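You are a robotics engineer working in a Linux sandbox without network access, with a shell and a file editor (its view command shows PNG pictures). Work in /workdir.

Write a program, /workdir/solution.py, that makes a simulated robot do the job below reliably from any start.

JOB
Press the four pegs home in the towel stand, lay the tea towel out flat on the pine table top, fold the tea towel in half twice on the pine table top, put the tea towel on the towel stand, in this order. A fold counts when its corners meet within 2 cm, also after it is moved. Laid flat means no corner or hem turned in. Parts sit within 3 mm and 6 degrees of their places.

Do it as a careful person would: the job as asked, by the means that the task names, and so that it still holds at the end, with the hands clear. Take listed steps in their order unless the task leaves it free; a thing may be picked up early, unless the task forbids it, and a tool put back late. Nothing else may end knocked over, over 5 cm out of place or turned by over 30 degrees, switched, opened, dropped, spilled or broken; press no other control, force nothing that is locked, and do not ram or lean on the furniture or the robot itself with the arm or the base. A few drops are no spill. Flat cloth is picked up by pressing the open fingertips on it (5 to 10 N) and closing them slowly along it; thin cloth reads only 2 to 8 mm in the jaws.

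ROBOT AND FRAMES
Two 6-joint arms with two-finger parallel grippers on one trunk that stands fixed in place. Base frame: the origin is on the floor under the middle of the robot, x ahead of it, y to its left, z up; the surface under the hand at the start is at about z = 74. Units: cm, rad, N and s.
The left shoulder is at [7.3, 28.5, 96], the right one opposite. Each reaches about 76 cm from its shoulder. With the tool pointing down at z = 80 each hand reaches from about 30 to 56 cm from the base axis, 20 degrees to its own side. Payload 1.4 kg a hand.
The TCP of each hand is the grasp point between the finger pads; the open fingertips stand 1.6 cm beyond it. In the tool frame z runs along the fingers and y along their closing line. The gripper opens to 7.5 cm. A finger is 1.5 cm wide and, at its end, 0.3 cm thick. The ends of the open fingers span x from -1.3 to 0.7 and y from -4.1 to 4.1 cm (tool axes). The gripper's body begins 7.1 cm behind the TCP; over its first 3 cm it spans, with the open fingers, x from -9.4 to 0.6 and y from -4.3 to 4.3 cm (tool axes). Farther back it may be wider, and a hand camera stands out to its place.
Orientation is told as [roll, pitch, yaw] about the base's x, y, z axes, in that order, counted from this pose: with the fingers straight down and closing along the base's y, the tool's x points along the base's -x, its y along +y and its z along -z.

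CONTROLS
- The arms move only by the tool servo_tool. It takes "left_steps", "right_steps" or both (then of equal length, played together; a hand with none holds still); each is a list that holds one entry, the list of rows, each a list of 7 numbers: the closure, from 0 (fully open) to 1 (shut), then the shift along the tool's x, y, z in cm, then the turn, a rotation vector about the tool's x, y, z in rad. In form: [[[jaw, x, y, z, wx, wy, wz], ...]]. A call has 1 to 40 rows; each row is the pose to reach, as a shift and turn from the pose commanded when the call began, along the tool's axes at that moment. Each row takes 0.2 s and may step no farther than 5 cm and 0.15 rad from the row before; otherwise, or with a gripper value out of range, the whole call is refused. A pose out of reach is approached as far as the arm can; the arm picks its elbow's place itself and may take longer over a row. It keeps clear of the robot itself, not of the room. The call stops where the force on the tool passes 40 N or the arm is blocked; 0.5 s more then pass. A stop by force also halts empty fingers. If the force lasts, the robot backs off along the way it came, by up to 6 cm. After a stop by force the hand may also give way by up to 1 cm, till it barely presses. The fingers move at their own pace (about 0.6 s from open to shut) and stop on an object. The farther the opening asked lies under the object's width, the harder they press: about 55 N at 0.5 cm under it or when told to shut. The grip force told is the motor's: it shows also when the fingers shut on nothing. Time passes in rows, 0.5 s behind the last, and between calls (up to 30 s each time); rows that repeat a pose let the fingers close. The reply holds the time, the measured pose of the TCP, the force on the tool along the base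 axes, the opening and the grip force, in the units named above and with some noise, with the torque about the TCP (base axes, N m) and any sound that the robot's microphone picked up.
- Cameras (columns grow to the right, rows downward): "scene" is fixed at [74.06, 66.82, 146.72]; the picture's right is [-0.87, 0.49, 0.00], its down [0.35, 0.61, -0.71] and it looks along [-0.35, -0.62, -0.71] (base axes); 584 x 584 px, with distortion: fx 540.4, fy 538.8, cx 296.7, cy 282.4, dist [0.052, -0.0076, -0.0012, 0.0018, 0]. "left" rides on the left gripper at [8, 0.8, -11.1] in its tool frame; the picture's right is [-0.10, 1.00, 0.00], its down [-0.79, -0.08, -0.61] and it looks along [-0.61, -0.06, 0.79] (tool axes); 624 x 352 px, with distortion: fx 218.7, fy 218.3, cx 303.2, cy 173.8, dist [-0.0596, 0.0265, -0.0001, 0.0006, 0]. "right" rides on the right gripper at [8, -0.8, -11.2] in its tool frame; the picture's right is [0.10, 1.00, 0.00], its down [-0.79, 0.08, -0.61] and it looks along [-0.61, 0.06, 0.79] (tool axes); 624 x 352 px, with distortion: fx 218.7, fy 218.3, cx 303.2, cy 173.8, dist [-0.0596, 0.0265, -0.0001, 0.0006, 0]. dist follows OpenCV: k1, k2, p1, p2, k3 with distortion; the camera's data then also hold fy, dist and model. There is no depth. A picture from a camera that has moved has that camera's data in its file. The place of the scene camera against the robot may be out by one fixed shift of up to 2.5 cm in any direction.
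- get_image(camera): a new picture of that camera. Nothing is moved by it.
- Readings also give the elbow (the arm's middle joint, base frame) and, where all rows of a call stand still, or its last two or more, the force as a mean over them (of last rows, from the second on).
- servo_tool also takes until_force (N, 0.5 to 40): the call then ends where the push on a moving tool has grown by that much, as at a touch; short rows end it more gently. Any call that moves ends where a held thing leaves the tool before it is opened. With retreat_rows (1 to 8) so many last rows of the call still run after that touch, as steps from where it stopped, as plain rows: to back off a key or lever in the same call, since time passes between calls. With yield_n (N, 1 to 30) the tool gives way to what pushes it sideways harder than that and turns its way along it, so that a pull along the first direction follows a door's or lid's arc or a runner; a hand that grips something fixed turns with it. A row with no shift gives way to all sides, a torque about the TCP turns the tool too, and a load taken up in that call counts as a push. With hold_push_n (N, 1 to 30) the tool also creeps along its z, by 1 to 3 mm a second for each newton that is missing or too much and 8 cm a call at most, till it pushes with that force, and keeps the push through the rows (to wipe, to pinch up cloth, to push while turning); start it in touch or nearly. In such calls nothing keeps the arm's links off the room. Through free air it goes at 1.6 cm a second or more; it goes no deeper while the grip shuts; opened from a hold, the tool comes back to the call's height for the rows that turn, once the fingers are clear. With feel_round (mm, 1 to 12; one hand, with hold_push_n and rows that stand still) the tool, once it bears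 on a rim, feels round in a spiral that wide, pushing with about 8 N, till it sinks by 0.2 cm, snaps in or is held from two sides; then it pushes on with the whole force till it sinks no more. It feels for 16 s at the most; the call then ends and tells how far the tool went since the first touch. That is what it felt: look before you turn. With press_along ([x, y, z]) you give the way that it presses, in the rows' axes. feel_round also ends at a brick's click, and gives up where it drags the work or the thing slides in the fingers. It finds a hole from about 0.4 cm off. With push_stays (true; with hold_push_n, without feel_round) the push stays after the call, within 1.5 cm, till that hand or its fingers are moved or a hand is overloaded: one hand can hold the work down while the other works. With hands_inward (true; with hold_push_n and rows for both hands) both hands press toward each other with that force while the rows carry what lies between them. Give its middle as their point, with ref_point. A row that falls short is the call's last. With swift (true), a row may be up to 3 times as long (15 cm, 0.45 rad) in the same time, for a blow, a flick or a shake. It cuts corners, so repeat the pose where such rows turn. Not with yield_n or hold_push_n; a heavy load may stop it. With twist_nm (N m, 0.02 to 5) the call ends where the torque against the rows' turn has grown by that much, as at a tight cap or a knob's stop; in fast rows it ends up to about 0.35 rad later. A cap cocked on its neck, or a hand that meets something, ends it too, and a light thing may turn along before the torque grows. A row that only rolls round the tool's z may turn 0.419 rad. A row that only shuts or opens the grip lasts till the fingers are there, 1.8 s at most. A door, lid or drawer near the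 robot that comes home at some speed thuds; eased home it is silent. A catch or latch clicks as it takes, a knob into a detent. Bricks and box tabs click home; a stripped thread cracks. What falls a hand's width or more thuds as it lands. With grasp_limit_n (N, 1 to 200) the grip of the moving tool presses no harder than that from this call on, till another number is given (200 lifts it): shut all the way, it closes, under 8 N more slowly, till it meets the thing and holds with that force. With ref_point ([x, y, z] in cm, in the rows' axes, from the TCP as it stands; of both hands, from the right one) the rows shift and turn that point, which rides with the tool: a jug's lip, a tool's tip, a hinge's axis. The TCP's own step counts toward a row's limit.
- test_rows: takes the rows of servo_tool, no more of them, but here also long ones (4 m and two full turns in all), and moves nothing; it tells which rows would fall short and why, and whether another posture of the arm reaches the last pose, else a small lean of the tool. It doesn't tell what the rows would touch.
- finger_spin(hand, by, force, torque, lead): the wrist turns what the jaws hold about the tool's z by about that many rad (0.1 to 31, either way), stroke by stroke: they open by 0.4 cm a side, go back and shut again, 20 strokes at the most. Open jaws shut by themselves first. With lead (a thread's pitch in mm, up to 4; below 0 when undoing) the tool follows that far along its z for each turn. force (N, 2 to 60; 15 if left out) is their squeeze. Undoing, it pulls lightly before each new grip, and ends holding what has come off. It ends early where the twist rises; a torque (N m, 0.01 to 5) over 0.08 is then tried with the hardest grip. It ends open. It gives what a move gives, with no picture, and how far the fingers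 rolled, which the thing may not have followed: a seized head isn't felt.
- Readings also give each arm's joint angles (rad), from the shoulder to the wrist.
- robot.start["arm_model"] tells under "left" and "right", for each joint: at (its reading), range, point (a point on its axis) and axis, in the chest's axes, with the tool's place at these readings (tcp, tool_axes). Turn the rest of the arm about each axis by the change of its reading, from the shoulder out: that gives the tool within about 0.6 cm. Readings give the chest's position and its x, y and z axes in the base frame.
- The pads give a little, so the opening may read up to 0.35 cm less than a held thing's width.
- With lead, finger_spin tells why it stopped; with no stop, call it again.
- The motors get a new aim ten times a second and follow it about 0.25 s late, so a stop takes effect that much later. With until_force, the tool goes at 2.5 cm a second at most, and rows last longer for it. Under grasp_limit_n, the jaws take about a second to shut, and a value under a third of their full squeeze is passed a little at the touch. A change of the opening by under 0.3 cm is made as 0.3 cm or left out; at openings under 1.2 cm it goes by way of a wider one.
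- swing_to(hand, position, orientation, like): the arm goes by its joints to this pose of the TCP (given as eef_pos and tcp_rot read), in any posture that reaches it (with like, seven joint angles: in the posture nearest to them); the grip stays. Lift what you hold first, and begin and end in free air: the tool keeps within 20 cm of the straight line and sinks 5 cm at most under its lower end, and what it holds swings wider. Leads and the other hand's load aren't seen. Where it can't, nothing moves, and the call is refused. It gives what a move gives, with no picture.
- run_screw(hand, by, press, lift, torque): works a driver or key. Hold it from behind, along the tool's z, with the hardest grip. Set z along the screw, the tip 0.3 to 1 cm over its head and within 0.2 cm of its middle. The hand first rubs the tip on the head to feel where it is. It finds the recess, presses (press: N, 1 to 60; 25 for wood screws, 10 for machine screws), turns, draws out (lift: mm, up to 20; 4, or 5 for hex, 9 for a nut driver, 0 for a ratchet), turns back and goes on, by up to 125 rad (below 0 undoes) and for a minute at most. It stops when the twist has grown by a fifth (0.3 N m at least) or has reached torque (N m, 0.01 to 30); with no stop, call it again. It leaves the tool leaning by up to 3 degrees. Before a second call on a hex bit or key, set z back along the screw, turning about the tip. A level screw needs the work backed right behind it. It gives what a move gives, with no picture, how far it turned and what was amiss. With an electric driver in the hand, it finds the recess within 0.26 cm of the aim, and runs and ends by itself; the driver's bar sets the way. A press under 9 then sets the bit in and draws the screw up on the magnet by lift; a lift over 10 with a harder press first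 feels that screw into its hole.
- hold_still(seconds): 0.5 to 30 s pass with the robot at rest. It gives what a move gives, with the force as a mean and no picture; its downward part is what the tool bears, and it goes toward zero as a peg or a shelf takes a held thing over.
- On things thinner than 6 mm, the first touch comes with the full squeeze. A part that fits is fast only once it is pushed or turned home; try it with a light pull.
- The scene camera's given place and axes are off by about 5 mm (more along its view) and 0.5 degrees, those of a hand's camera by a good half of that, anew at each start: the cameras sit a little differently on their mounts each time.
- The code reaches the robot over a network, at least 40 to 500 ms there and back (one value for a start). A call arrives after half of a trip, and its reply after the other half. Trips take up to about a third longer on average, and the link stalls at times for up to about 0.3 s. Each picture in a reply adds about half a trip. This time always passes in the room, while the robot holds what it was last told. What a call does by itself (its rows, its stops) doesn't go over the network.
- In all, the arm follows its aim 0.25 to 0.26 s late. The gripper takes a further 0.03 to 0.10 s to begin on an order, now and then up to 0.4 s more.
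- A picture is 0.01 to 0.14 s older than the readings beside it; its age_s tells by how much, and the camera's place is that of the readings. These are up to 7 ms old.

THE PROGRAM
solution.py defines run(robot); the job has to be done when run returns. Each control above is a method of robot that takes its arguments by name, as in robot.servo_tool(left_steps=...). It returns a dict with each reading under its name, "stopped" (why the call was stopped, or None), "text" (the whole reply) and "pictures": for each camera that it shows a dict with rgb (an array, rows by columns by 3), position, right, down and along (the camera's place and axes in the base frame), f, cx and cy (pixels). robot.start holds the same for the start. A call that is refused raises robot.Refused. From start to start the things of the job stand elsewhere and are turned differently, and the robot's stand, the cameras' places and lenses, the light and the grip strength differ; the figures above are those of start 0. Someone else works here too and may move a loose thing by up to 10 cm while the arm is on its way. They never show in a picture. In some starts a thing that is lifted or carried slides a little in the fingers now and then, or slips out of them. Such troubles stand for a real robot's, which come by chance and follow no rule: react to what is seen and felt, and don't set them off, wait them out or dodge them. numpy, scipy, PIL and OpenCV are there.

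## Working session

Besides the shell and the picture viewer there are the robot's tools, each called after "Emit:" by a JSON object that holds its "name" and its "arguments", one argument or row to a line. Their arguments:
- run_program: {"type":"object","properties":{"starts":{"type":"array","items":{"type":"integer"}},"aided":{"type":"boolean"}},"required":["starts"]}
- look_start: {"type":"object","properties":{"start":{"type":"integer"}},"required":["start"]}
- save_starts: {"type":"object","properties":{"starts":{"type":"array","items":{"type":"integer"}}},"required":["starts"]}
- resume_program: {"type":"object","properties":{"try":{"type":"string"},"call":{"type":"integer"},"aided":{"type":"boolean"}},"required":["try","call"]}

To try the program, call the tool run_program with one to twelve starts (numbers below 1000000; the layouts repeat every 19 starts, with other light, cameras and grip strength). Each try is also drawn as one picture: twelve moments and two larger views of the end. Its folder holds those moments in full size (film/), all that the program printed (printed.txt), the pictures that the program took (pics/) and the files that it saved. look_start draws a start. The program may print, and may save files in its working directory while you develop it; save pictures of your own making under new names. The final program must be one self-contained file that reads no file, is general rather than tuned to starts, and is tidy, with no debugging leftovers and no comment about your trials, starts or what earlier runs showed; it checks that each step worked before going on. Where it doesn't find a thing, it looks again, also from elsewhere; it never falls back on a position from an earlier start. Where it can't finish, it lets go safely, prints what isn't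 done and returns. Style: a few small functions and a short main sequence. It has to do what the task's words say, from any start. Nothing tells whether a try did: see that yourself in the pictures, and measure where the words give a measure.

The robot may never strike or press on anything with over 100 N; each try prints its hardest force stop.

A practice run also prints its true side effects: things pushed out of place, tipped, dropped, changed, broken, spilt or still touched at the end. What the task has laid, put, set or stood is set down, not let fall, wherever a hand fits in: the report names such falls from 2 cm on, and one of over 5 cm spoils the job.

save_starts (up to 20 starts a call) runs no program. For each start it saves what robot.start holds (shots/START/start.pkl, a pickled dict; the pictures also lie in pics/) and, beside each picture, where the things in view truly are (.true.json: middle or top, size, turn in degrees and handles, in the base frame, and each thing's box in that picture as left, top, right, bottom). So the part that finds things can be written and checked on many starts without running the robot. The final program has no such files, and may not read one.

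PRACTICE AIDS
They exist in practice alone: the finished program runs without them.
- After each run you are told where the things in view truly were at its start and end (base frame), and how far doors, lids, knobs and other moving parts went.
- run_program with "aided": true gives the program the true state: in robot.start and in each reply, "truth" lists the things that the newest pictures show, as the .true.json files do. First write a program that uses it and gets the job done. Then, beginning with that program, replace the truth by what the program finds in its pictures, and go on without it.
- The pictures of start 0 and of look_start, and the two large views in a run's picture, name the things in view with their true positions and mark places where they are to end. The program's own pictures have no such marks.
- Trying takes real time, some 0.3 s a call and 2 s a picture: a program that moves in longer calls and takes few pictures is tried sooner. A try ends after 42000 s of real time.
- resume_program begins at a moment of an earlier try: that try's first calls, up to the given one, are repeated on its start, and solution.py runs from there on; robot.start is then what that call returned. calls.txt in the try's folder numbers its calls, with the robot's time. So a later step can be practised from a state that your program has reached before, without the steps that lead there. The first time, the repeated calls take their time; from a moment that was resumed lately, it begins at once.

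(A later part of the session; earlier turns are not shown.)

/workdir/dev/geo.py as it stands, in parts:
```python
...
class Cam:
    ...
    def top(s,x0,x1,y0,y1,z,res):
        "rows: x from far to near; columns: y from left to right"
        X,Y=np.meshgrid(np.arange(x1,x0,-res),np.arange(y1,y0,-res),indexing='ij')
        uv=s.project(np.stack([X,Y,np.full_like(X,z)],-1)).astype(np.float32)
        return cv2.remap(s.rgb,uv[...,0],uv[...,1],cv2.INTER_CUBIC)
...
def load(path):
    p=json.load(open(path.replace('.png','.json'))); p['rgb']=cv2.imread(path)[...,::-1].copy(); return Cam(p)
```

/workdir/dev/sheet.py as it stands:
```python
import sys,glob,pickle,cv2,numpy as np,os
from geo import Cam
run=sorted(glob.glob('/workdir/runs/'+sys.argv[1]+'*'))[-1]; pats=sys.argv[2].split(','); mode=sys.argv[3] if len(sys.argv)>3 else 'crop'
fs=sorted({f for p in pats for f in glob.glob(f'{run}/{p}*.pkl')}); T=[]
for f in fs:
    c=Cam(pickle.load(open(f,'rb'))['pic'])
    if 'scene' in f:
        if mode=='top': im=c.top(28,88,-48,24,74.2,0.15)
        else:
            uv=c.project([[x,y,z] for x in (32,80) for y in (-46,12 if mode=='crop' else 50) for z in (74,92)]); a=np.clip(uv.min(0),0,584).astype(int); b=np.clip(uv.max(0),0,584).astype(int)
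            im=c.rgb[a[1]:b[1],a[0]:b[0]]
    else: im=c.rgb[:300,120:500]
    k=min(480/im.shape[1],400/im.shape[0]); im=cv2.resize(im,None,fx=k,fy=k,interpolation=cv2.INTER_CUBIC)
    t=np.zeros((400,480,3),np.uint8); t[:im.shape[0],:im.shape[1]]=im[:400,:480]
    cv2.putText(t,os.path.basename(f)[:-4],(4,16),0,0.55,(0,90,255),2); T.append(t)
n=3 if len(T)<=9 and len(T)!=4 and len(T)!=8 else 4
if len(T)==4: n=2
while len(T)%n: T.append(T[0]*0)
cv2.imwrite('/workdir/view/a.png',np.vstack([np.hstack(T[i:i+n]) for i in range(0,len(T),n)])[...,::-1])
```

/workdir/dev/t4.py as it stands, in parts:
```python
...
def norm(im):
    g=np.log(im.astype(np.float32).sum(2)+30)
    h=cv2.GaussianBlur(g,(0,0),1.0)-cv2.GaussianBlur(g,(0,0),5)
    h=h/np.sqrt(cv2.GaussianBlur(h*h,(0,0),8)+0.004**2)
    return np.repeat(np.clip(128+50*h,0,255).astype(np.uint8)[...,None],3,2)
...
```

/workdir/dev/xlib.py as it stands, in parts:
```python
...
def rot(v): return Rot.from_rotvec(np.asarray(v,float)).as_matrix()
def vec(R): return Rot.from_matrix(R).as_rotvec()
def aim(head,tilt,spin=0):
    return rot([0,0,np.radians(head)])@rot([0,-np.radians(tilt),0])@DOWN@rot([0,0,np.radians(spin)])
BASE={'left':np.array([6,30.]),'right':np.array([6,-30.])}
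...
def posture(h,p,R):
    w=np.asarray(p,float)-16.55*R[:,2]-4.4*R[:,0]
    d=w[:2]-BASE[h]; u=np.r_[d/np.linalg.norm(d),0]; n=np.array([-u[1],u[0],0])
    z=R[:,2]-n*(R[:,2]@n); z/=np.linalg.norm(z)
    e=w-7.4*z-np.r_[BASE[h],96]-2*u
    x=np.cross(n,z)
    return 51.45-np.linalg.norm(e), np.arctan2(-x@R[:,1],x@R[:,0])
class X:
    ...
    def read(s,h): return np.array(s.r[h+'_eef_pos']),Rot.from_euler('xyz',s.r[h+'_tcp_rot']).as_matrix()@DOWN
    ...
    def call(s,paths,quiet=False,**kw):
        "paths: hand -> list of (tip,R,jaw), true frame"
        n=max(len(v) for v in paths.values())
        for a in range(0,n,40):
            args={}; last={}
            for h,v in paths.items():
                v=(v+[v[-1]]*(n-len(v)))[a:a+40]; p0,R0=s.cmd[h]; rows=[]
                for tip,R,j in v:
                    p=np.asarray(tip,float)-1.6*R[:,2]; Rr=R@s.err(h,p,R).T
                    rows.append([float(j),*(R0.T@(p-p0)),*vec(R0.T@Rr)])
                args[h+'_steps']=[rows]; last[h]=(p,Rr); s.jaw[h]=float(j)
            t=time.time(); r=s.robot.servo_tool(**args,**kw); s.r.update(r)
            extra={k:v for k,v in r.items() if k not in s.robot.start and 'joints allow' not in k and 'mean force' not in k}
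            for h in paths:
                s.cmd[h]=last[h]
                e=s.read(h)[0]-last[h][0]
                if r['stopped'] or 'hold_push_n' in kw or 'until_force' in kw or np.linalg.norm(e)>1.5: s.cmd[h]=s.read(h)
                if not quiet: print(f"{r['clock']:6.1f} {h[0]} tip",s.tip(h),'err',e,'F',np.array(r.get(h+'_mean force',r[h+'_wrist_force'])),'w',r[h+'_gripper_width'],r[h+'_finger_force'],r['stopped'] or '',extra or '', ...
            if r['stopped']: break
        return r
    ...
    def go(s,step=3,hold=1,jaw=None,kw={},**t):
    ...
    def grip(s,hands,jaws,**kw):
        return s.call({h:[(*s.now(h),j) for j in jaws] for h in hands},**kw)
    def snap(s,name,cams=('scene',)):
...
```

Emit:
{"name": "run_program", "arguments": {
  "starts": [4]
}}

```text
start 4: the program ran to its end; ended at 87 s after 52 calls; force stops 0; side effects: none; picture: runs/005_start4/film.png
truly, at the start (base frame, cm): towel stand middle [52.1, 24.2, 74.8], turned -116.0 degrees; pine peg middle [36.4, -20.9, 77.4], turned -86.0 degrees; pine peg middle [36.8, -26.1, 77.4], turned -86.0 degrees; pine peg middle [37.2, -31.3, 77.4], turned -86.0 degrees; pine peg middle [37.5, -36.5, 77.4], turned -86.0 degrees; tea towel middle [58.4, -30.1, 75.2], its own corners [[44.1, -16.2, 74.1], [46.0, -40.5, 74.1], [71.2, -42.8, 74.1], [70.9, -19.5, 74.1]], 48% lying open; pine table top top [69.5, 40.0, 74.0], turned -90.0 degrees; towel stand top [52.1, 24.2, 75.7], turned -116.0 degrees; peg tray middle [37.0, -28.7, 74.6], turned -86.0 degrees
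truly, at the end (base frame, cm): towel stand middle [52.1, 24.2, 74.8], turned -116.0 degrees; pine peg middle [36.4, -20.9, 77.4], turned -86.0 degrees; pine peg middle [36.8, -26.1, 77.4], turned -86.0 degrees; pine peg middle [37.2, -31.3, 77.4], turned -86.0 degrees; pine peg middle [37.5, -36.5, 77.4], turned -86.0 degrees; tea towel middle [58.4, -30.1, 75.2], its own corners [[44.1, -16.2, 74.1], [46.0, -40.5, 74.1], [71.2, -42.8, 74.1], [70.9, -19.5, 74.1]], 48% lying open; pine table top top [69.5, 40.0, 74.0], turned -90.0 degrees; towel stand top [52.1, 24.2, 75.7], turned -116.0 degrees; peg tray middle [37.0, -28.7, 74.6], turned -86.0 degrees
 [1s]
  46.2 r tip [39.91 -7.74 74.1 ] err [-0.09  0.25  2.6 ] F [-4.04 -2.61 10.69] w 3.34 0.1   [1s]
  47.6 r tip [39.95 -7.8  74.17] err [-0.05  0.19  1.17] F [0.75 1.11 3.45] w 3.34 0.1   [1s]
  49.0 r tip [39.98 -7.82 74.19] err [-0.02  0.17  0.19] F [ 2.36  1.88 -0.62] w 3.34 0.1   [1s]
  50.5 r tip [39.66 -7.99 75.54] err [-0.32  0.01 -0.46] F [-0.21  0.25 -2.  ] w 3.34 0.0   [1s]
  52.1 r tip [40.1  -7.73 74.16] err [0.09 0.25 0.66] F [0.6  0.84 5.48] w 3.34 0.2   [1s]
  54.8 r tip [40.08 -7.73 74.11] err [0.07 0.25 0.61] F [-1.27 -0.22  8.4 ] w 3.34 0.1   [2s]
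  56.0 r tip [40.08 -7.73 74.11] err [0. 0. 0.] F [-1.02 -0.04  8.17] w 3.34 0.1   [1s]
  57.4 r tip [39.86 -8.03 74.26] err [-0.13 -0.03 -1.74] F [-0.91  0.1  -0.4 ] w 3.34 0.1   [1s]
  59.1 r tip [39.93 -8.17 85.33] err [-0.04 -0.15 -0.67] F [-1.4 -0.8 -1. ] w 3.34 0.1   [1s]
right [62. -5. 74.] 35
  61.5 r tip [62.04 -4.94 85.84] err [ 0.05  0.07 -0.15] F [-13.   -5.8  -2.2] w 3.34 0.1   [1s]
  64.6 r tip [62.05 -5.14 76.12] err [ 0.06 -0.14  0.12] F [3.64 1.72 0.72] w 3.34 0.1   [2s]
  65.8 r tip [61.97 -5.11 74.94] err [-0.02 -0.11 -0.05] F [-1.44 -0.1   0.99] w 3.34 0.1   [1s]
  67.0 r tip [62.12 -5.1  74.38] err [ 0.12 -0.1   0.38] F [-3.35 -1.37  2.05] w 3.34 0.1   [1s]
  68.3 r tip [62.12 -5.04 74.34] err [ 0.12 -0.04  0.84] F [-5.22 -2.41  3.43] w 3.34 0.0   [1s]
  69.5 r tip [62.12 -5.05 74.31] err [ 0.12 -0.05  1.31] F [-6.21 -2.8   5.19] w 3.34 0.1   [1s]
  70.8 r tip [62.18 -4.96 74.27] err [0.19 0.03 1.77] F [-8.55 -4.21  7.59] w 3.34 0.1   [1s]
  72.0 r tip [62.18 -4.97 74.24] err [0.19 0.02 2.24] F [-7.25 -3.32  8.54] w 3.34 0.1   [1s]
  73.2 r tip [62.18 -4.95 74.22] err [0.19 0.04 2.72] F [-11.68  -5.57   9.93] w 3.34 0.1   [1s]
  74.9 r tip [62.19 -5.01 74.3 ] err [ 0.2  -0.02  1.3 ] F [-4.   -1.59  3.61] w 3.34 0.1   [1s]
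  76.3 r tip [62.19 -4.94 74.37] err [0.2  0.05 0.37] F [ 0.58  0.24 -0.06] w 3.34 0.0   [1s]
  77.9 r tip [61.65 -5.12 74.76] err [-0.31 -0.12 -1.22] F [ 1.29  0.51 -2.18] w 3.34 0.1   [1s]
  79.6 r tip [62.27 -4.94 74.31] err [0.27 0.05 0.81] F [-1.23 -0.88  4.35] w 3.34 0.1   [1s]
  82.3 r tip [62.25 -4.94 74.22] err [0.25 0.05 0.72] F [-4.79 -2.49  8.16] w 3.34 0.0   [2s]
  83.6 r tip [62.25 -4.94 74.23] err [0.   0.   0.01] F [-3.31 -1.45  8.33] w 3.34 0.1   [1s]
  85.0 r tip [62.29 -5.03 74.39] err [ 0.29 -0.04 -1.61] F [8.18 3.31 0.92] w 3.34 0.1   [1s]
  86.7 r tip [61.56 -5.23 84.14] err [-0.41 -0.22 -1.84] F [ 0.6 -0.4 -0.4] w 3.34 0.1   [1s]
```

```bash
cd /workdir; head -38 $(ls -d runs/* | tail -1)/printed.txt
```

```text
left [40. -5. 74.] 30
   2.6 l tip [40.16 -5.   86.28] err [ 0.15 -0.    0.27] F [ 0.8 -1.2  0.6] w 3.34 0.0   [1s]
   5.8 l tip [40.08 -5.11 76.45] err [ 0.07 -0.11  0.44] F [-0.79  0.52  1.72] w 3.34 0.1   [2s]
   7.3 l tip [40.04 -5.07 75.42] err [ 0.03 -0.07  0.41] F [-1.34  1.42  1.58] w 3.34 0.1   [1s]
   8.8 l tip [40.08 -5.12 74.46] err [ 0.07 -0.12  0.45] F [-2.03  1.71  3.97] w 3.34 0.1   [1s]
  10.0 l tip [40.07 -5.12 74.46] err [ 0.06 -0.12  0.95] F [-1.51  1.16  5.92] w 3.34 0.0   [1s]
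  11.2 l tip [40.06 -5.13 74.43] err [ 0.05 -0.13  1.42] F [-2.56  2.64  8.16] w 3.34 0.1   [1s]
  12.4 l tip [40.05 -5.11 74.4 ] err [ 0.04 -0.11  1.89] F [-2.39  3.24 11.45] w 3.34 0.0   [1s]
  13.7 l tip [40.06 -5.11 74.37] err [ 0.05 -0.1   2.36] F [-6.38  6.55 13.16] w 3.34 0.1   [1s]
  14.9 l tip [40.06 -5.12 74.32] err [ 0.06 -0.11  2.81] F [-5.97  6.45 16.3 ] w 3.34 0.0   [1s]
  16.4 l tip [40.05 -5.15 74.41] err [ 0.05 -0.14  1.4 ] F [-1.3   1.26  6.95] w 3.34 0.1   [1s]
  17.6 l tip [40.06 -5.15 74.46] err [ 0.06 -0.14  0.45] F [-0.88  0.56  0.92] w 3.34 0.0   [1s]
  19.1 l tip [39.82 -4.83 75.49] err [-0.17  0.17 -0.51] F [-0.32  0.25 -1.89] w 3.34 0.1   [1s]
  20.7 l tip [40.11 -5.22 74.43] err [ 0.1  -0.2   0.92] F [-0.57  0.4   7.03] w 3.34 0.1   [1s]
  23.4 l tip [40.11 -5.21 74.38] err [ 0.11 -0.19  0.87] F [-2.49  2.94  9.68] w 3.34 0.1   [2s]
  24.6 l tip [40.1  -5.21 74.39] err [-0.01 -0.    0.01] F [-1.93  2.03  9.17] w 3.34 0.0   [1s]
  26.1 l tip [40.1  -5.2  74.47] err [ 0.09 -0.18 -1.54] F [ 2.47 -2.23 -0.72] w 3.34 0.1   [1s]
  27.7 l tip [39.74 -4.5  85.39] err [-0.24  0.48 -0.59] F [ 5.3 -5.  -1.9] w 3.34 0.0   [1s]
  31.2 l tip [35.01 29.98 95.52] err [ 0.02 -0.05  0.52] F [-2.2  0.2 -0.5] w 3.34 0.1   [2s]
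right [40. -8. 74.] 0
  33.8 r tip [39.51 -7.75 86.26] err [-0.49  0.23  0.26] F [-6.8 -4.4 -0.7] w 3.34 0.0   [2s]
  37.1 r tip [40.07 -7.75 76.32] err [0.06 0.24 0.32] F [-2.1  -0.87  1.38] w 3.34 0.0   [2s]
  38.5 r tip [40.   -7.74 75.38] err [0.   0.25 0.38] F [1.28 0.91 1.28] w 3.34 0.1   [1s]
  40.0 r tip [40.   -7.8  74.41] err [0.   0.19 0.41] F [-0.01  0.08  1.3 ] w 3.34 0.1   [1s]
  41.2 r tip [39.97 -7.82 74.16] err [-0.03  0.17  0.66] F [-1.22  0.07  4.29] w 3.34 0.1   [1s]
  42.4 r tip [39.95 -7.78 74.14] err [-0.05  0.21  1.14] F [-2.47 -1.7   5.3 ] w 3.34 0.0   [1s]
  43.7 r tip [39.93 -7.77 74.14] err [-0.07  0.22  1.64] F [-3.42 -1.9   7.07] w 3.34 0.1   [1s]
  44.9 r tip [39.92 -7.76 74.12] err [-0.08  0.23  2.12] F [-4.09 -2.44  8.76] w 3.34 0.0   [1s]
  46.2 r tip [39.91 -7.74 74.1 ] err [-0.09  0.25  2.6 ] F [-4.04 -2.61 10.69] w 3.34 0.1   [1s]
  47.6 r tip [39.95 -7.8  74.17] err [-0.05  0.19  1.17] F [0.75 1.11 3.45] w 3.34 0.1   [1s]
  49.0 r tip [39.98 -7.82 74.19] err [-0.02  0.17  0.19] F [ 2.36  1.88 -0.62] w 3.34 0.1   [1s]
  50.5 r tip [39.66 -7.99 75.54] err [-0.32  0.01 -0.46] F [-0.21  0.25 -2.  ] w 3.34 0.0   [1s]
  52.1 r tip [40.1  -7.73 74.16] err [0.09 0.25 0.66] F [0.6  0.84 5.48] w 3.34 0.2   [1s]
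  54.8 r tip [40.08 -7.73 74.11] err [0.07 0.25 0.61] F [-1.27 -0.22  8.4 ] w 3.34 0.1   [2s]
  56.0 r tip [40.08 -7.73 74.11] err [0. 0. 0.] F [-1.02 -0.04  8.17] w 3.34 0.1   [1s]
  57.4 r tip [39.86 -8.03 74.26] err [-0.13 -0.03 -1.74] F [-0.91  0.1  -0.4 ] w 3.34 0.1   [1s]
  59.1 r tip [39.93 -8.17 85.33] err [-0.04 -0.15 -0.67] F [-1.4 -0.8 -1. ] w 3.34 0.1   [1s]
right [62. -5. 74.] 35
```

```bash
cd /workdir; python3 - <<'EOF'
s=open('dev/xlib.py').read()
s=s.replace(" or np.linalg.norm(e)>1.5","")
s=s.replace("'err',e,","'err',e,np.degrees(vec(last[h][1].T@s.read(h)[1])).round(1),")
open('dev/xlib.py','w').write(s)
EOF
cat > dev/x1.py <<'EOF'
def run(robot):
    x=X(robot,dict(left=[1.8,-0.8,-2.95],right=[-0.9,-0.95,-2.15]))
    L=aim(-50,32); R=aim(-15,10)
    a=np.array([45.8,-17.8,74.]); b=np.array([47.7,-38.8,74.]); up=np.array([0,0,1.])
    x.go(left=([40,-5,90],L),right=(b+12*up,R),jaw=0.55)
    x.go(left=(a+3*up,L),right=(b+3*up,R))
    x.go(left=(a-1.3*up,L),right=(b-1.5*up,R),step=1,hold=2)
    x.snap('press',('scene','left','right'))
    x.grip(BASE,[0.66,0.77,0.88,1,1])
    x.snap('pinch',('scene','left','right'))
    x.go(left=(a+5*up,L),right=(b+5*up,R),step=1.5)
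    x.snap('lift',('scene','left','right'))
    x.go(left=([50,-12,92],aim(-40,40)),right=([50,-36,92],aim(-10,40)),step=2)
    x.snap('up',('scene',))
    x.go(left=([55,-5,112],aim(-30,70)),right=([55,-34,112],aim(0,70)),step=2)
    x.snap('hang',('scene','left'))
EOF
cat dev/xlib.py dev/x1.py > solution.py
```

```text
(no output)
```

Emit:
{"name": "run_program", "arguments": {
  "starts": [4],
  "aided": true
}}

```text
start 4: the program ran to its end; ended at 19 s after 19 calls; force stops 0; side effects: tea towel is still touched; picture: runs/006_start4/film.png
truly, at the start (base frame, cm): towel stand middle [52.1, 24.2, 74.8], turned -116.0 degrees; pine peg middle [36.4, -20.9, 77.4], turned -86.0 degrees; pine peg middle [36.8, -26.1, 77.4], turned -86.0 degrees; pine peg middle [37.2, -31.3, 77.4], turned -86.0 degrees; pine peg middle [37.5, -36.5, 77.4], turned -86.0 degrees; tea towel middle [58.4, -30.1, 75.2], its own corners [[44.1, -16.2, 74.1], [46.0, -40.5, 74.1], [71.2, -42.8, 74.1], [70.9, -19.5, 74.1]], 48% lying open; pine table top top [69.5, 40.0, 74.0], turned -90.0 degrees; towel stand top [52.1, 24.2, 75.7], turned -116.0 degrees; peg tray middle [37.0, -28.7, 74.6], turned -86.0 degrees
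truly, at the end (base frame, cm): towel stand middle [52.1, 24.2, 74.8], turned -116.0 degrees; pine peg middle [36.4, -20.9, 77.4], turned -86.0 degrees; tea towel middle [55.8, -23.0, 97.3], its own corners [[52.8, -4.4, 109.5], [54.4, -35.0, 110.2], [57.3, -41.9, 81.5], [55.1, -8.9, 76.6]], 13% lying open; pine table top top [69.5, 40.0, 74.0], turned -90.0 degrees; towel stand top [52.1, 24.2, 75.7], turned -116.0 degrees; peg tray middle [37.0, -28.7, 74.6], turned -86.0 degrees
 l tip [40.01 -5.12 90.28] err [-0.   -0.11  0.27] [-0.1 -0.4  0.1] F [-4.   4.9 -1.2] w 3.34 0.0   [1s]
   2.6 r tip [ 47.48 -38.64  86.12] err [-0.22  0.15  0.12] [-0.3  0.1 -0.4] F [ 2.6 -1.2  2.1] w 3.34 0.1   [1s]
   4.8 l tip [ 46.07 -17.95  77.56] err [ 0.27 -0.15  0.55] [ 0.  -0.2  0.1] F [-4.4  6.3  1.2] w 3.34 0.2   [1s]
   4.8 r tip [ 47.85 -38.71  77.25] err [0.14 0.08 0.24] [-0.3 -0.3 -0.3] F [-0.3  0.4  1.3] w 3.34 0.0   [1s]
   6.9 l tip [ 46.62 -18.65  74.83] err [ 0.79 -0.8   2.09] [-0.1 -2.6 -0.1] F [-1.54  1.92  3.85] w 3.34 0.1   [4s]
   6.9 r tip [ 47.93 -38.77  74.09] err [0.22 0.02 1.58] [-0.3 -0.3 -0.2] F [-1.2   0.35  8.79] w 3.34 0.0   [4s]
   SNAP 0 press {'centre': [58.4, -30.1, 75.2], 'top_z': 78.5, 'own_corners': [[44.2, -16.8, 74.2], [46.0, -40.5, 74.0], [71.2, -42.8, 74.1], [70.9, -19.5, 74.1]], 'lies_open': 0.48}
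   9.9 l tip [ 46.78 -19.11  74.85] err [ 0.93 -1.24  2.09] [ 0.  -3.8 -0.3] F [-2.94  3.47  3.25] w 0.19 52.2   [8s]
   9.9 r tip [ 48.4  -38.95  74.08] err [ 0.67 -0.14  1.57] [-0.1 -1.2 -0.1] F [-1.67  0.2   6.25] w 0.23 52.7   [8s]
   SNAP 1 pinch {'centre': [58.4, -30.3, 75.2], 'top_z': 78.5, 'own_corners': [[44.9, -16.7, 74.2], [47.1, -39.5, 74.0], [71.2, -42.8, 74.1], [70.9, -19.5, 74.1]], 'lies_open': 0.47}
  12.3 l tip [ 45.67 -17.68  78.31] err [-0.12  0.12 -0.69] [ 0.2  0.4 -0.1] F [ 3.1 -2.8 -1. ] w 0.19 51.6   [6s]
  12.3 r tip [ 47.45 -38.76  78.59] err [-0.23  0.03 -0.41] [-0.   0.7 -0.1] F [ 0.   0.6 -0.8] w 0.21 51.6   [6s]
   SNAP 2 lift {'centre': [58.1, -30.1, 75.5], 'top_z': 80.4, 'own_corners': [[43.8, -15.3, 77.6], [46.1, -39.1, 78.0], [71.2, -42.8, 74.1], [70.9, -19.5, 74.1]], 'lies_open': 0.49}
  15.3 l tip [ 49.96 -11.95  91.34] err [-0.02  0.05 -0.65] [0.3 0.7 0.4] F [0.7 0.  0.9] w 0.19 51.9   [7s]
  15.3 r tip [ 49.78 -35.82  91.78] err [-0.21  0.17 -0.21] [-0.3  0.8  0.3] F [ 1.3 -1.2  0.3] w 0.21 52.3   [7s]
   SNAP 3 up {'centre': [57.8, -28.0, 80.5], 'top_z': 94.5, 'own_corners': [[47.7, -10.3, 90.4], [48.7, -36.5, 90.8], [71.8, -43.8, 74.1], [72.0, -19.2, 74.1]], 'lies_open': 0.53}
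  18.6 l tip [ 54.83  -5.19 111.27] err [-0.16 -0.18 -0.71] [0.6 1.  0.2] F [ 6.6 -5.1  3. ] w 0.17 52.0   [9s]
  18.6 r tip [ 54.86 -34.05 111.18] err [-0.13 -0.04 -0.79] [0.4 1.  0.5] F [-0.3 -0.8 -4.5] w 0.21 51.9   [9s]
   SNAP 4 hang {'centre': [55.9, -23.0, 97.3], 'top_z': 114.1, 'own_corners': [[52.8, -4.4, 109.5], [54.4, -35.0, 110.2], [58.6, -41.5, 81.5], [57.4, -9.1, 76.6]], 'lies_open': 0.13}
```

```bash
cd /workdir; head -8 $(ls -d runs/* | tail -1)/printed.txt; cd dev; python3 sheet.py 006 0
```

```text
   2.6 l tip [40.01 -5.12 90.28] err [-0.   -0.11  0.27] [-0.1 -0.4  0.1] F [-4.   4.9 -1.2] w 3.34 0.0   [1s]
   2.6 r tip [ 47.48 -38.64  86.12] err [-0.22  0.15  0.12] [-0.3  0.1 -0.4] F [ 2.6 -1.2  2.1] w 3.34 0.1   [1s]
   4.8 l tip [ 46.07 -17.95  77.56] err [ 0.27 -0.15  0.55] [ 0.  -0.2  0.1] F [-4.4  6.3  1.2] w 3.34 0.2   [1s]
   4.8 r tip [ 47.85 -38.71  77.25] err [0.14 0.08 0.24] [-0.3 -0.3 -0.3] F [-0.3  0.4  1.3] w 3.34 0.0   [1s]
   6.9 l tip [ 46.62 -18.65  74.83] err [ 0.79 -0.8   2.09] [-0.1 -2.6 -0.1] F [-1.54  1.92  3.85] w 3.34 0.1   [4s]
   6.9 r tip [ 47.93 -38.77  74.09] err [0.22 0.02 1.58] [-0.3 -0.3 -0.2] F [-1.2   0.35  8.79] w 3.34 0.0   [4s]
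   SNAP 0 press {'centre': [58.4, -30.1, 75.2], 'top_z': 78.5, 'own_corners': [[44.2, -16.8, 74.2], [46.0, -40.5, 74.0], [71.2, -42.8, 74.1], [70.9, -19.5, 74.1]], 'lies_open': 0.48}
   9.9 l tip [ 46.78 -19.11  74.85] err [ 0.93 -1.24  2.09] [ 0.  -3.8 -0.3] F [-2.94  3.47  3.25] w 0.19 52.2   [8s]
```

View /workdir/view/a.png

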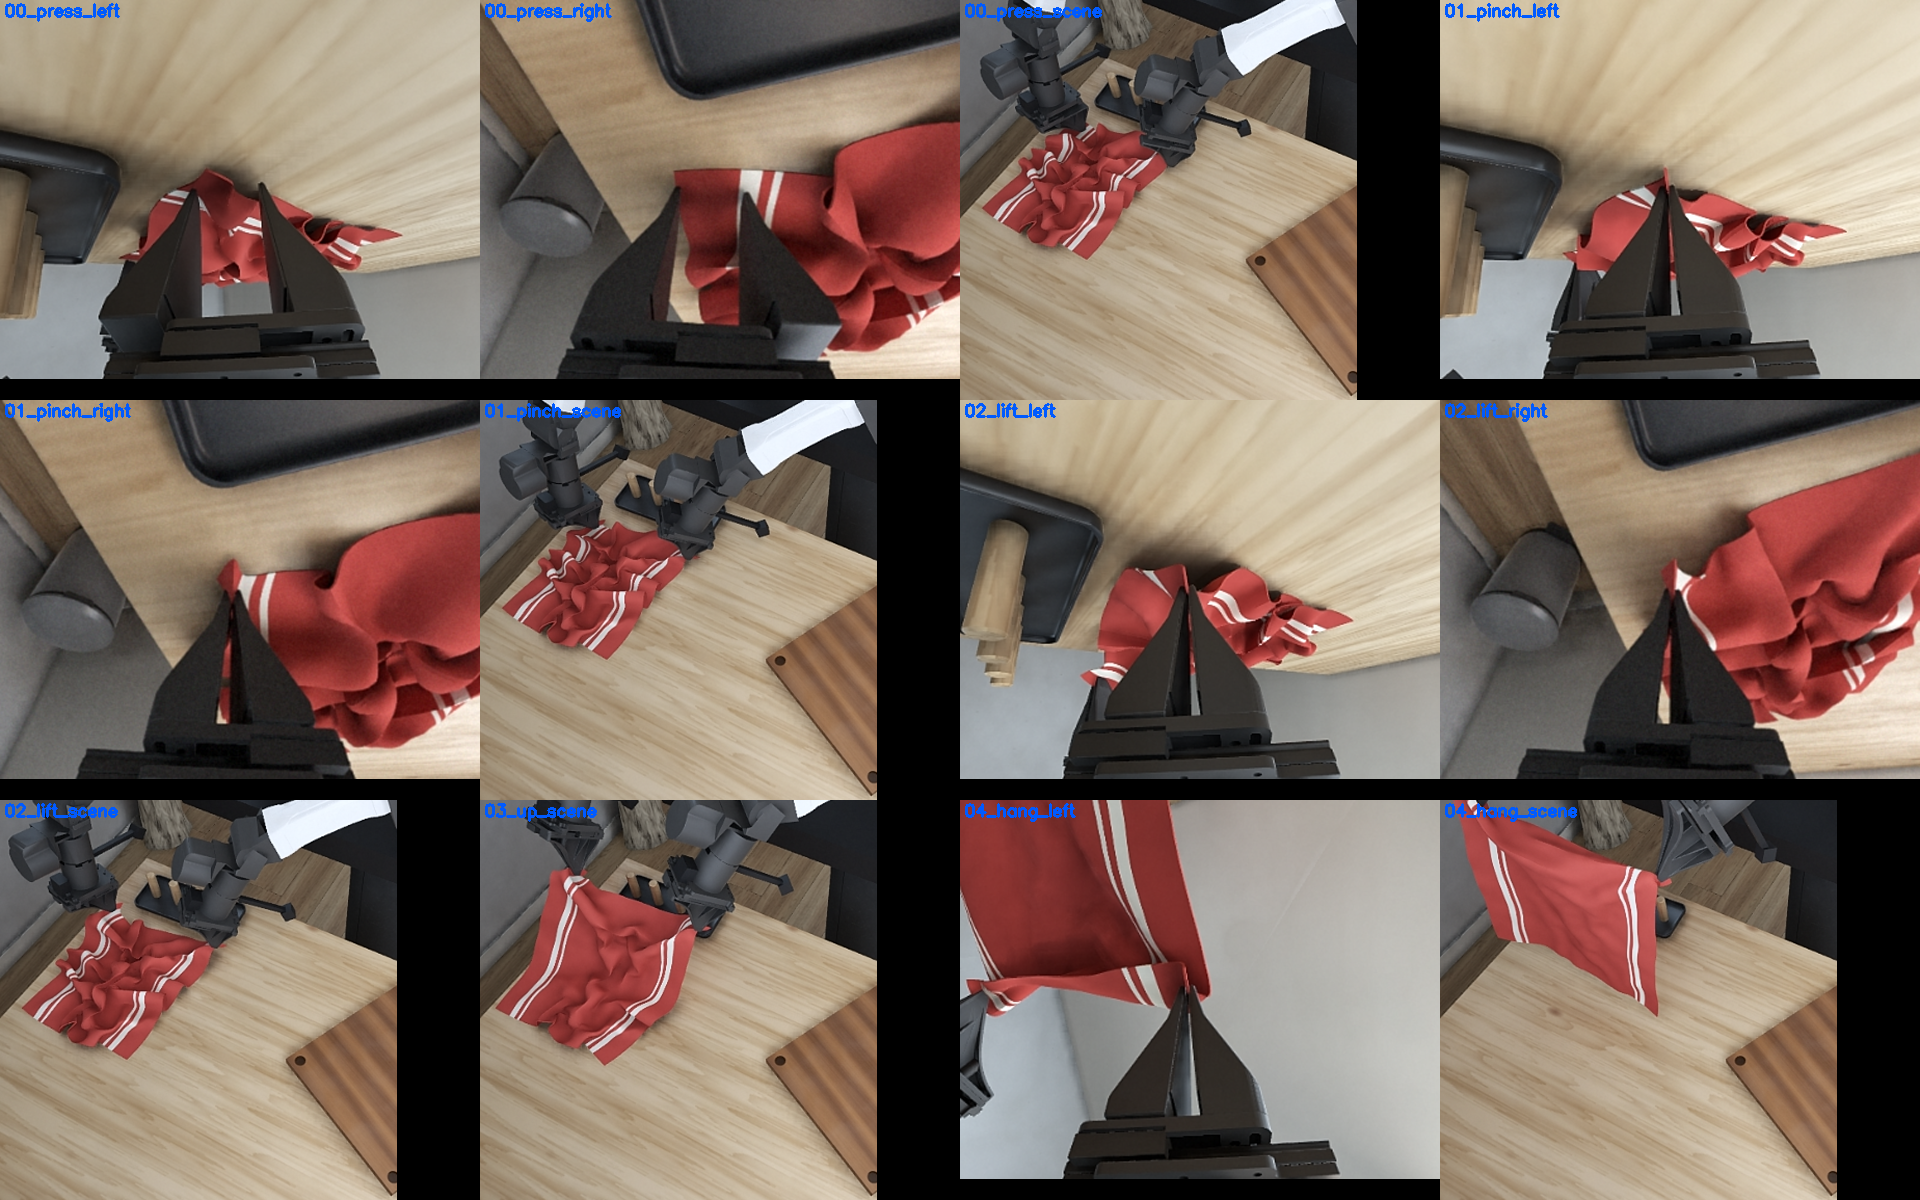

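```bash
cd /workdir
sed -i 's/480/400/g; s/400\/im.shape\[0\]/330\/im.shape[0]/; s/(400,400,3)/(330,400,3)/; s/im\[:400,:400\]/im[:330,:400]/' dev/sheet.py
cat > dev/x1.py <<'EOF'
def run(robot):
    x=X(robot,dict(left=[1.8,-0.8,-2.95],right=[-0.9,-0.95,-2.15]))
    def both(X_,z,tl,tr,w=31,yc=-19): return dict(left=([X_,yc+w/2,z],aim(-30,tl)),right=([X_,yc-w/2,z],aim(0,tr)))
    x.go(**both(50,112,70,70),step=2,hold=4)
    x.snap('hang',('scene',))
    P=[(58,112,72),(67,111,80),(70,109,85),(69,104,75),(66,99,65),(62,94,55),(58,89,45),(54,85,38),(50,81,32),(47,78,28),(45,76,25),(45,76,25)]
    x.call({h:[(np.array(both(a,z,t,t)[h][0],float),both(a,z,t,t*(0.3 if z<80 else 0.6 if z<86 else 0.8 if z<95 else 1))[h][1],1) for a,z,t in P] for h in BASE},swift=True)
    x.snap('laid',('scene','left','right'))
    x.go(**both(45,74.6,20,5),step=1)
    x.grip(BASE,[0.6,0.6])
    x.snap('open',('scene','left','right'))
    x.go(**both(42,86,20,0),step=2)
    x.snap('off',('scene',))
EOF
cat dev/xlib.py dev/x1.py > solution.py
```

```text
(no output)
```

Emit:
{"name": "resume_program", "arguments": {
  "try": "006_start4",
  "call": 19,
  "aided": true
}}

```text
start 4: the program ran to its end; ended at 30 s after 13 calls; force stops 0; side effects: none; picture: runs/007_start4/film.png
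truly, at the start (base frame, cm): towel stand middle [52.1, 24.2, 74.8], turned -116.0 degrees; pine peg middle [36.4, -20.9, 77.4], turned -86.0 degrees; pine peg middle [36.8, -26.1, 77.4], turned -86.0 degrees; pine peg middle [37.2, -31.3, 77.4], turned -86.0 degrees; pine peg middle [37.5, -36.5, 77.4], turned -86.0 degrees; tea towel middle [58.4, -30.1, 75.2], its own corners [[44.1, -16.2, 74.1], [46.0, -40.5, 74.1], [71.2, -42.8, 74.1], [70.9, -19.5, 74.1]], 48% lying open; pine table top top [69.5, 40.0, 74.0], turned -90.0 degrees; towel stand top [52.1, 24.2, 75.7], turned -116.0 degrees; peg tray middle [37.0, -28.7, 74.6], turned -86.0 degrees
truly, at the end (base frame, cm): towel stand middle [52.1, 24.2, 74.8], turned -116.0 degrees; pine peg middle [36.4, -20.9, 77.4], turned -86.0 degrees; pine peg middle [36.8, -26.1, 77.4], turned -86.0 degrees; pine peg middle [37.2, -31.3, 77.4], turned -86.0 degrees; pine peg middle [37.5, -36.5, 77.4], turned -86.0 degrees; tea towel middle [60.9, -22.2, 74.3], its own corners [[42.2, -3.3, 74.4], [42.8, -36.9, 74.1], [79.0, -40.1, 74.1], [74.3, -8.8, 74.1]], 93% lying open; pine table top top [69.5, 40.0, 74.0], turned -90.0 degrees; towel stand top [52.1, 24.2, 75.7], turned -116.0 degrees; peg tray middle [37.0, -28.7, 74.6], turned -86.0 degrees
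  21.0 l tip [ 49.96  -4.12 112.38] err [-0.04 -0.6   0.35] [ 0.7 -0.8 -0. ] F [ 3.32 -3.31  1.77] w 0.17 52.1   [9s]
  21.0 r tip [ 50.24 -34.03 112.69] err [0.23 0.44 0.68] [-1.2 -0.4 -0. ] F [1.97 1.57 0.43] w 0.21 52.3   [9s]
   SNAP 0 hang {'centre': [51.3, -22.5, 99.0], 'top_z': 115.8, 'own_corners': [[47.9, -3.4, 110.6], [49.8, -34.6, 111.8], [53.9, -41.6, 83.3], [51.3, -8.7, 77.9]], 'lies_open': 0.11}
  24.2 l tip [46.13 -4.77 77.46] err [ 1.09 -1.22  1.43] [ 0.7 -2.5 -0.2] F [-0.3 -1.3  1.1] w 0.17 52.0   [12s]
  24.2 r tip [ 45.8  -34.23  76.56] err [0.77 0.24 0.55] [-1.1 -1.  -0.3] F [ 0.9  0.8 -0.4] w 0.21 52.0   [12s]
   SNAP 1 laid {'centre': [61.2, -22.2, 74.7], 'top_z': 78.1, 'own_corners': [[43.7, -3.4, 77.2], [44.6, -34.9, 76.0], [79.0, -40.1, 74.1], [74.4, -8.8, 74.1]], 'lies_open': 0.88}
  26.1 l tip [45.94 -4.75 75.84] err [ 0.89 -1.19  1.22] [ 0.7 -2.6 -0.2] F [-1.6  0.9  0.3] w 0.17 51.9   [4s]
  26.1 r tip [ 45.72 -34.14  75.29] err [0.68 0.33 0.69] [-1.2 -1.3 -0.3] F [-1.2  0.2  0.7] w 0.21 52.7   [4s]
  27.1 l tip [45.92 -4.05 75.64] err [ 0.88 -0.52  1.03] [ 0.1 -1.4 -0.6] F [ 5.4 -4.9  0. ] w 2.96 0.0   [3s]
  27.1 r tip [ 45.72 -34.34  75.33] err [0.69 0.14 0.73] [-0.5 -1.2 -0.5] F [-2.2  0.5 -0.4] w 3.02 0.1   [3s]
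   SNAP 2 open {'centre': [60.9, -22.2, 74.3], 'top_z': 76.5, 'own_corners': [[42.2, -3.3, 74.4], [42.8, -36.9, 74.1], [79.0, -40.1, 74.1], [74.3, -8.8, 74.1]], 'lies_open': 0.93}
  29.8 l tip [42.53 -3.59 86.02] err [ 0.51 -0.08  0.02] [-0.1 -0.5 -0.5] F [ 1.  -0.2 -1.3] w 2.96 0.2   [3s]
  29.8 r tip [ 42.37 -34.44  86.23] err [0.34 0.05 0.23] [-0.3 -0.9 -0.4] F [-0.1 -0.2 -1.2] w 3.02 0.1   [3s]
   SNAP 3 off {'centre': [60.9, -22.2, 74.3], 'top_z': 76.6, 'own_corners': [[42.2, -3.3, 74.4], [42.8, -36.9, 74.1], [79.0, -40.1, 74.1], [74.3, -8.8, 74.1]], 'lies_open': 0.93}
```

```bash
cd /workdir; ls runs | tail -1; cd dev; python3 sheet.py 007 0
```

```text
007_start4
```

View /workdir/view/a.png

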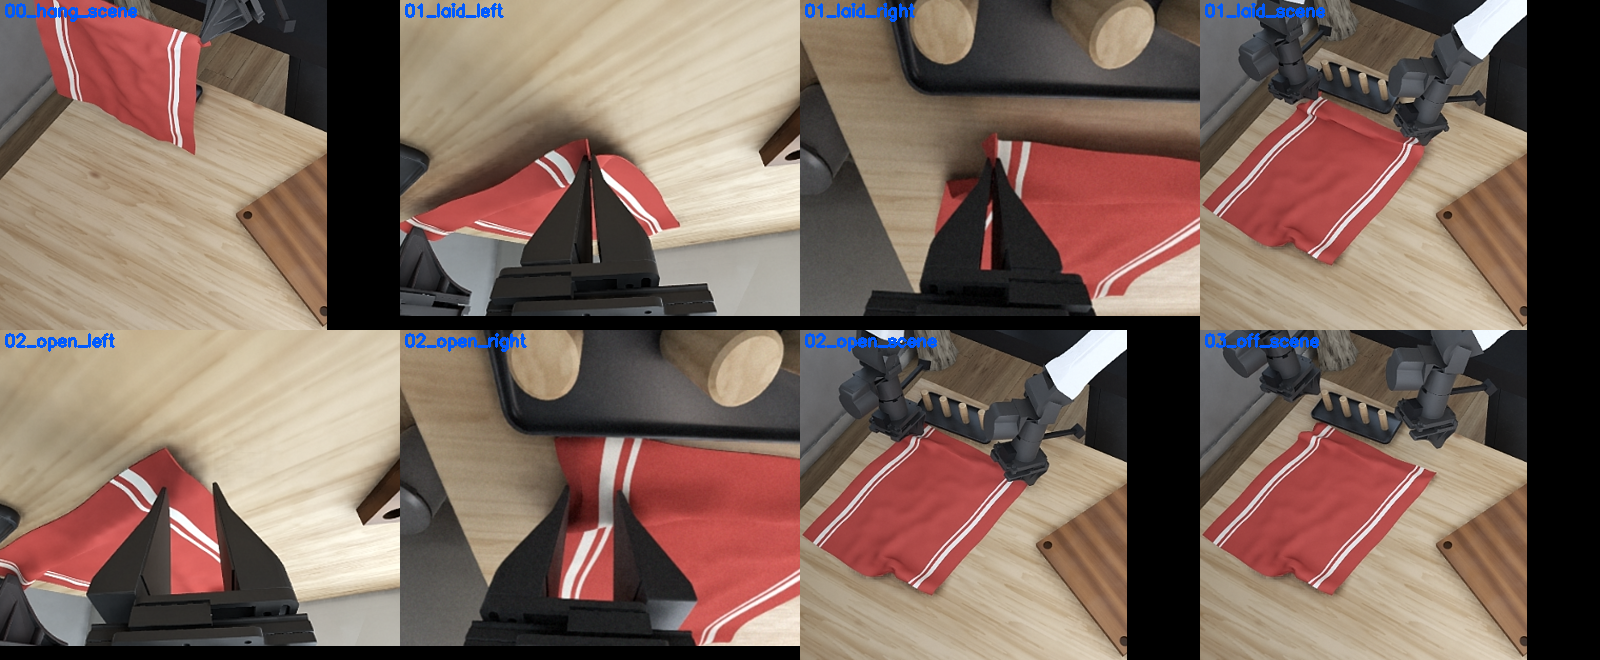

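```bash
cd /workdir/dev; python3 -c "
from geo import *
c=Cam(pickle.load(open('../runs/007_start4/03_off_scene.pkl','rb'))['pic'])
a=c.top(36,84,-46,2,74.1,0.08)
c=Cam(pickle.load(open('../runs/007_start4/00_hang_scene.pkl','rb'))['pic'])
b=cv2.resize(c.rgb[0:300,0:300],(600,600),interpolation=cv2.INTER_CUBIC)
cv2.imwrite('../view/a.png',np.hstack([a[:600],b])[...,::-1])"
```

```text
(no output)
```

View /workdir/view/a.png

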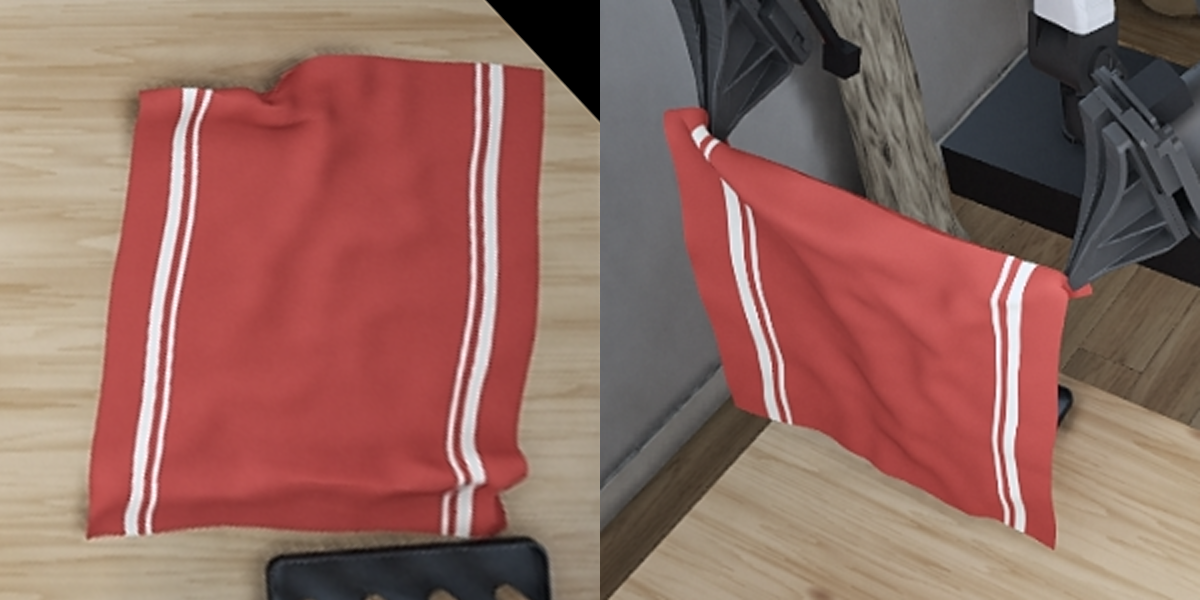

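```bash
cd /workdir; cat >> dev/xlib.py <<'EOF'
UP=np.array([0,0,1.])
def lean(a): return rot([0,-np.radians(a),0])
def reachy(h,tip,f,rng,margin=1.5):
    for t in rng:
        R=f(t); m=posture(h,np.array(tip)-1.6*R[:,2],R)
        if m[0]>margin and abs(m[1])<1.95: return R
    print('  no reach',h,tip,m); return R
E4=dict(left=[1.8,-0.8,-2.95],right=[-0.9,-0.95,-2.15])
EOF
cd dev; python3 -c "
from xlib import *
for hd in (-90,-75,-60):
  print(hd,[np.round(posture('left',np.array([45.3,-17.5,74])-1.6*aim(hd,t)[:,2],aim(hd,t)),1) for t in (0,10,20,30,40)])
print([np.round(posture('right',np.array([47,-39.5,74])-1.6*aim(90,t)[:,2],aim(90,t)),2) for t in (0,10,20,30,40)])
for X in (50,60,68):
 for z in (105,112,116):
  print(X,z,[np.round(posture('left',np.array([X,-3,z])-1.6*(lean(l)@aim(-90,25))[:,2],lean(l)@aim(-90,25)),1) for l in (30,45,60,75)],[np.round(posture('right',np.array([X,-35,z])-1.6*(lean(l)@aim(90,0))[:,2],lean(l)@aim(90,0)),1) for l in (30,45,60,75)])
" | sed 's/array//g'
```

```text
-90 [([-11.8,   0.6]), ([-8.2,  0.7]), ([-4.8,  0.7]), ([-1.4,  0.7]), ([1.7, 0.7])]
-75 [([-12.3,   0.4]), ([-8.2,  0.4]), ([-4.1,  0.4]), ([-0.1,  0.4]), ([3.6, 0.4])]
-60 [([-12.6,   0.2]), ([-8.2,  0.2]), ([-3.8,  0.2]), ([0.6, 0.2]), ([4.7, 0.1])]
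[([11.97, -1.69]), ([11.15, -1.77]), ([ 9.93, -1.86]), ([ 8.33, -1.96]), ([ 6.38, -2.09])]
50 105 [([1.9, 1. ]), ([7.4, 1.1]), ([12.7,  1.2]), ([17.4,  1.4])] [([ 8.7, -1.6]), ([15.3, -1.6]), ([22. , -1.6]), ([28.1, -1.6])]
50 112 [([-2.7,  1. ]), ([2.8, 1.1]), ([8.4, 1.2]), ([13.7,  1.4])] [([ 3.4, -1.6]), ([ 9.8, -1.6]), ([16.5, -1.6]), ([23. , -1.6])]
50 116 [([-5.6,  1. ]), ([-0.1,  1.1]), ([5.7, 1.2]), ([11.2,  1.4])] [([ 0.2, -1.6]), ([ 6.5, -1.6]), ([13.1, -1.6]), ([19.7, -1.6])]
60 105 [([-4.7,  1.1]), ([1. , 1.1]), ([6.4, 1.3]), ([10.9,  1.4])] [([ 1.4, -1.6]), ([ 8. , -1.6]), ([14.5, -1.6]), ([20. , -1.6])]
60 112 [([-8.8,  1.1]), ([-3. ,  1.1]), ([2.7, 1.3]), ([7.7, 1.4])] [([-3.3, -1.6]), ([ 3.4, -1.6]), ([10. , -1.6]), ([16. , -1.6])]
60 116 [([-11.4,   1.1]), ([-5.6,  1.1]), ([0.2, 1.3]), ([5.5, 1.4])] [([-6.1, -1.6]), ([ 0.5, -1.6]), ([ 7.1, -1.6]), ([13.3, -1.6])]
68 105 [([-10.6,   1.1]), ([-4.8,  1.2]), ([0.6, 1.3]), ([4.9, 1.4])] [([-5.1, -1.6]), ([ 1.5, -1.6]), ([ 7.8, -1.6]), ([12.8, -1.6])]
68 112 [([-14.4,   1.1]), ([-8.4,  1.2]), ([-2.7,  1.3]), ([2.1, 1.4])] [([-9.2, -1.6]), ([-2.6, -1.6]), ([ 3.9, -1.6]), ([ 9.5, -1.6])]
68 116 [([-16.7,   1.1]), ([-10.7,   1.2]), ([-4.9,  1.3]), ([0.1, 1.4])] [([-11.8,  -1.6]), ([-5.2, -1.6]), ([ 1.4, -1.6]), ([ 7.2, -1.6])]
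```

```bash
cd /workdir; cat > dev/x1.py <<'EOF'
def pinch(x,T,j0=0.55):
    x.go(**{h:(np.array(p)+3*UP,R) for h,(p,R) in T.items()},jaw=j0)
    x.go(**{h:(np.array(p)-1.2*UP,R) for h,(p,R) in T.items()},step=1.5,hold=1)
    x.snap('press',tuple(T))
    x.grip(T,[(j0*2+1)/3,(j0+2)/3,1,1])
    x.go(**{h:(np.array(p)+5*UP,R) for h,(p,R) in T.items()},step=2)
    x.snap('lift',tuple(T))
def run(robot):
    x=X(robot,E4)
    L=aim(-75,35); R=aim(90,5)
    a=np.array([45.2,-17.0,74.]); b=np.array([47.2,-39.4,74.])
    x.go(left=([42,-8,90],L),right=(b+14*UP,R),jaw=0.55)
    pinch(x,dict(left=(a,L),right=(b,R)))
    def both(X_,z,l,w=31.5,yc=-19): return dict(left=(np.array([X_,yc+w/2,z]),lean(l)@aim(-90,25)),right=(np.array([X_,yc-w/2,z]),lean(l)@aim(90,15)))
    x.go(**both(48,92,20,27,-23),step=2.5)
    x.go(**both(46,115,55),step=2.5,hold=4)
    x.snap('hang',('scene','left','right'))
    P=[(55,115,65),(65,114,78),(68,112,82),(68,105,70),(66,98,55),(62,92,42),(58,87,32),(54,83,22),(51,80,14),(48,78,8),(45,76,4),(44.5,75,4),(44.5,75,4)]
    x.call({h:[(*both(*p)[h],1) for p in P] for h in BASE},swift=True)
    x.snap('laid',('scene','left','right'))
    x.grip(BASE,[0.6,0.6])
    x.go(**both(42,88,5,w=36),step=2)
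    x.snap('off',('scene',))
EOF
cat dev/xlib.py dev/x1.py > solution.py
```

```text
(no output)
```

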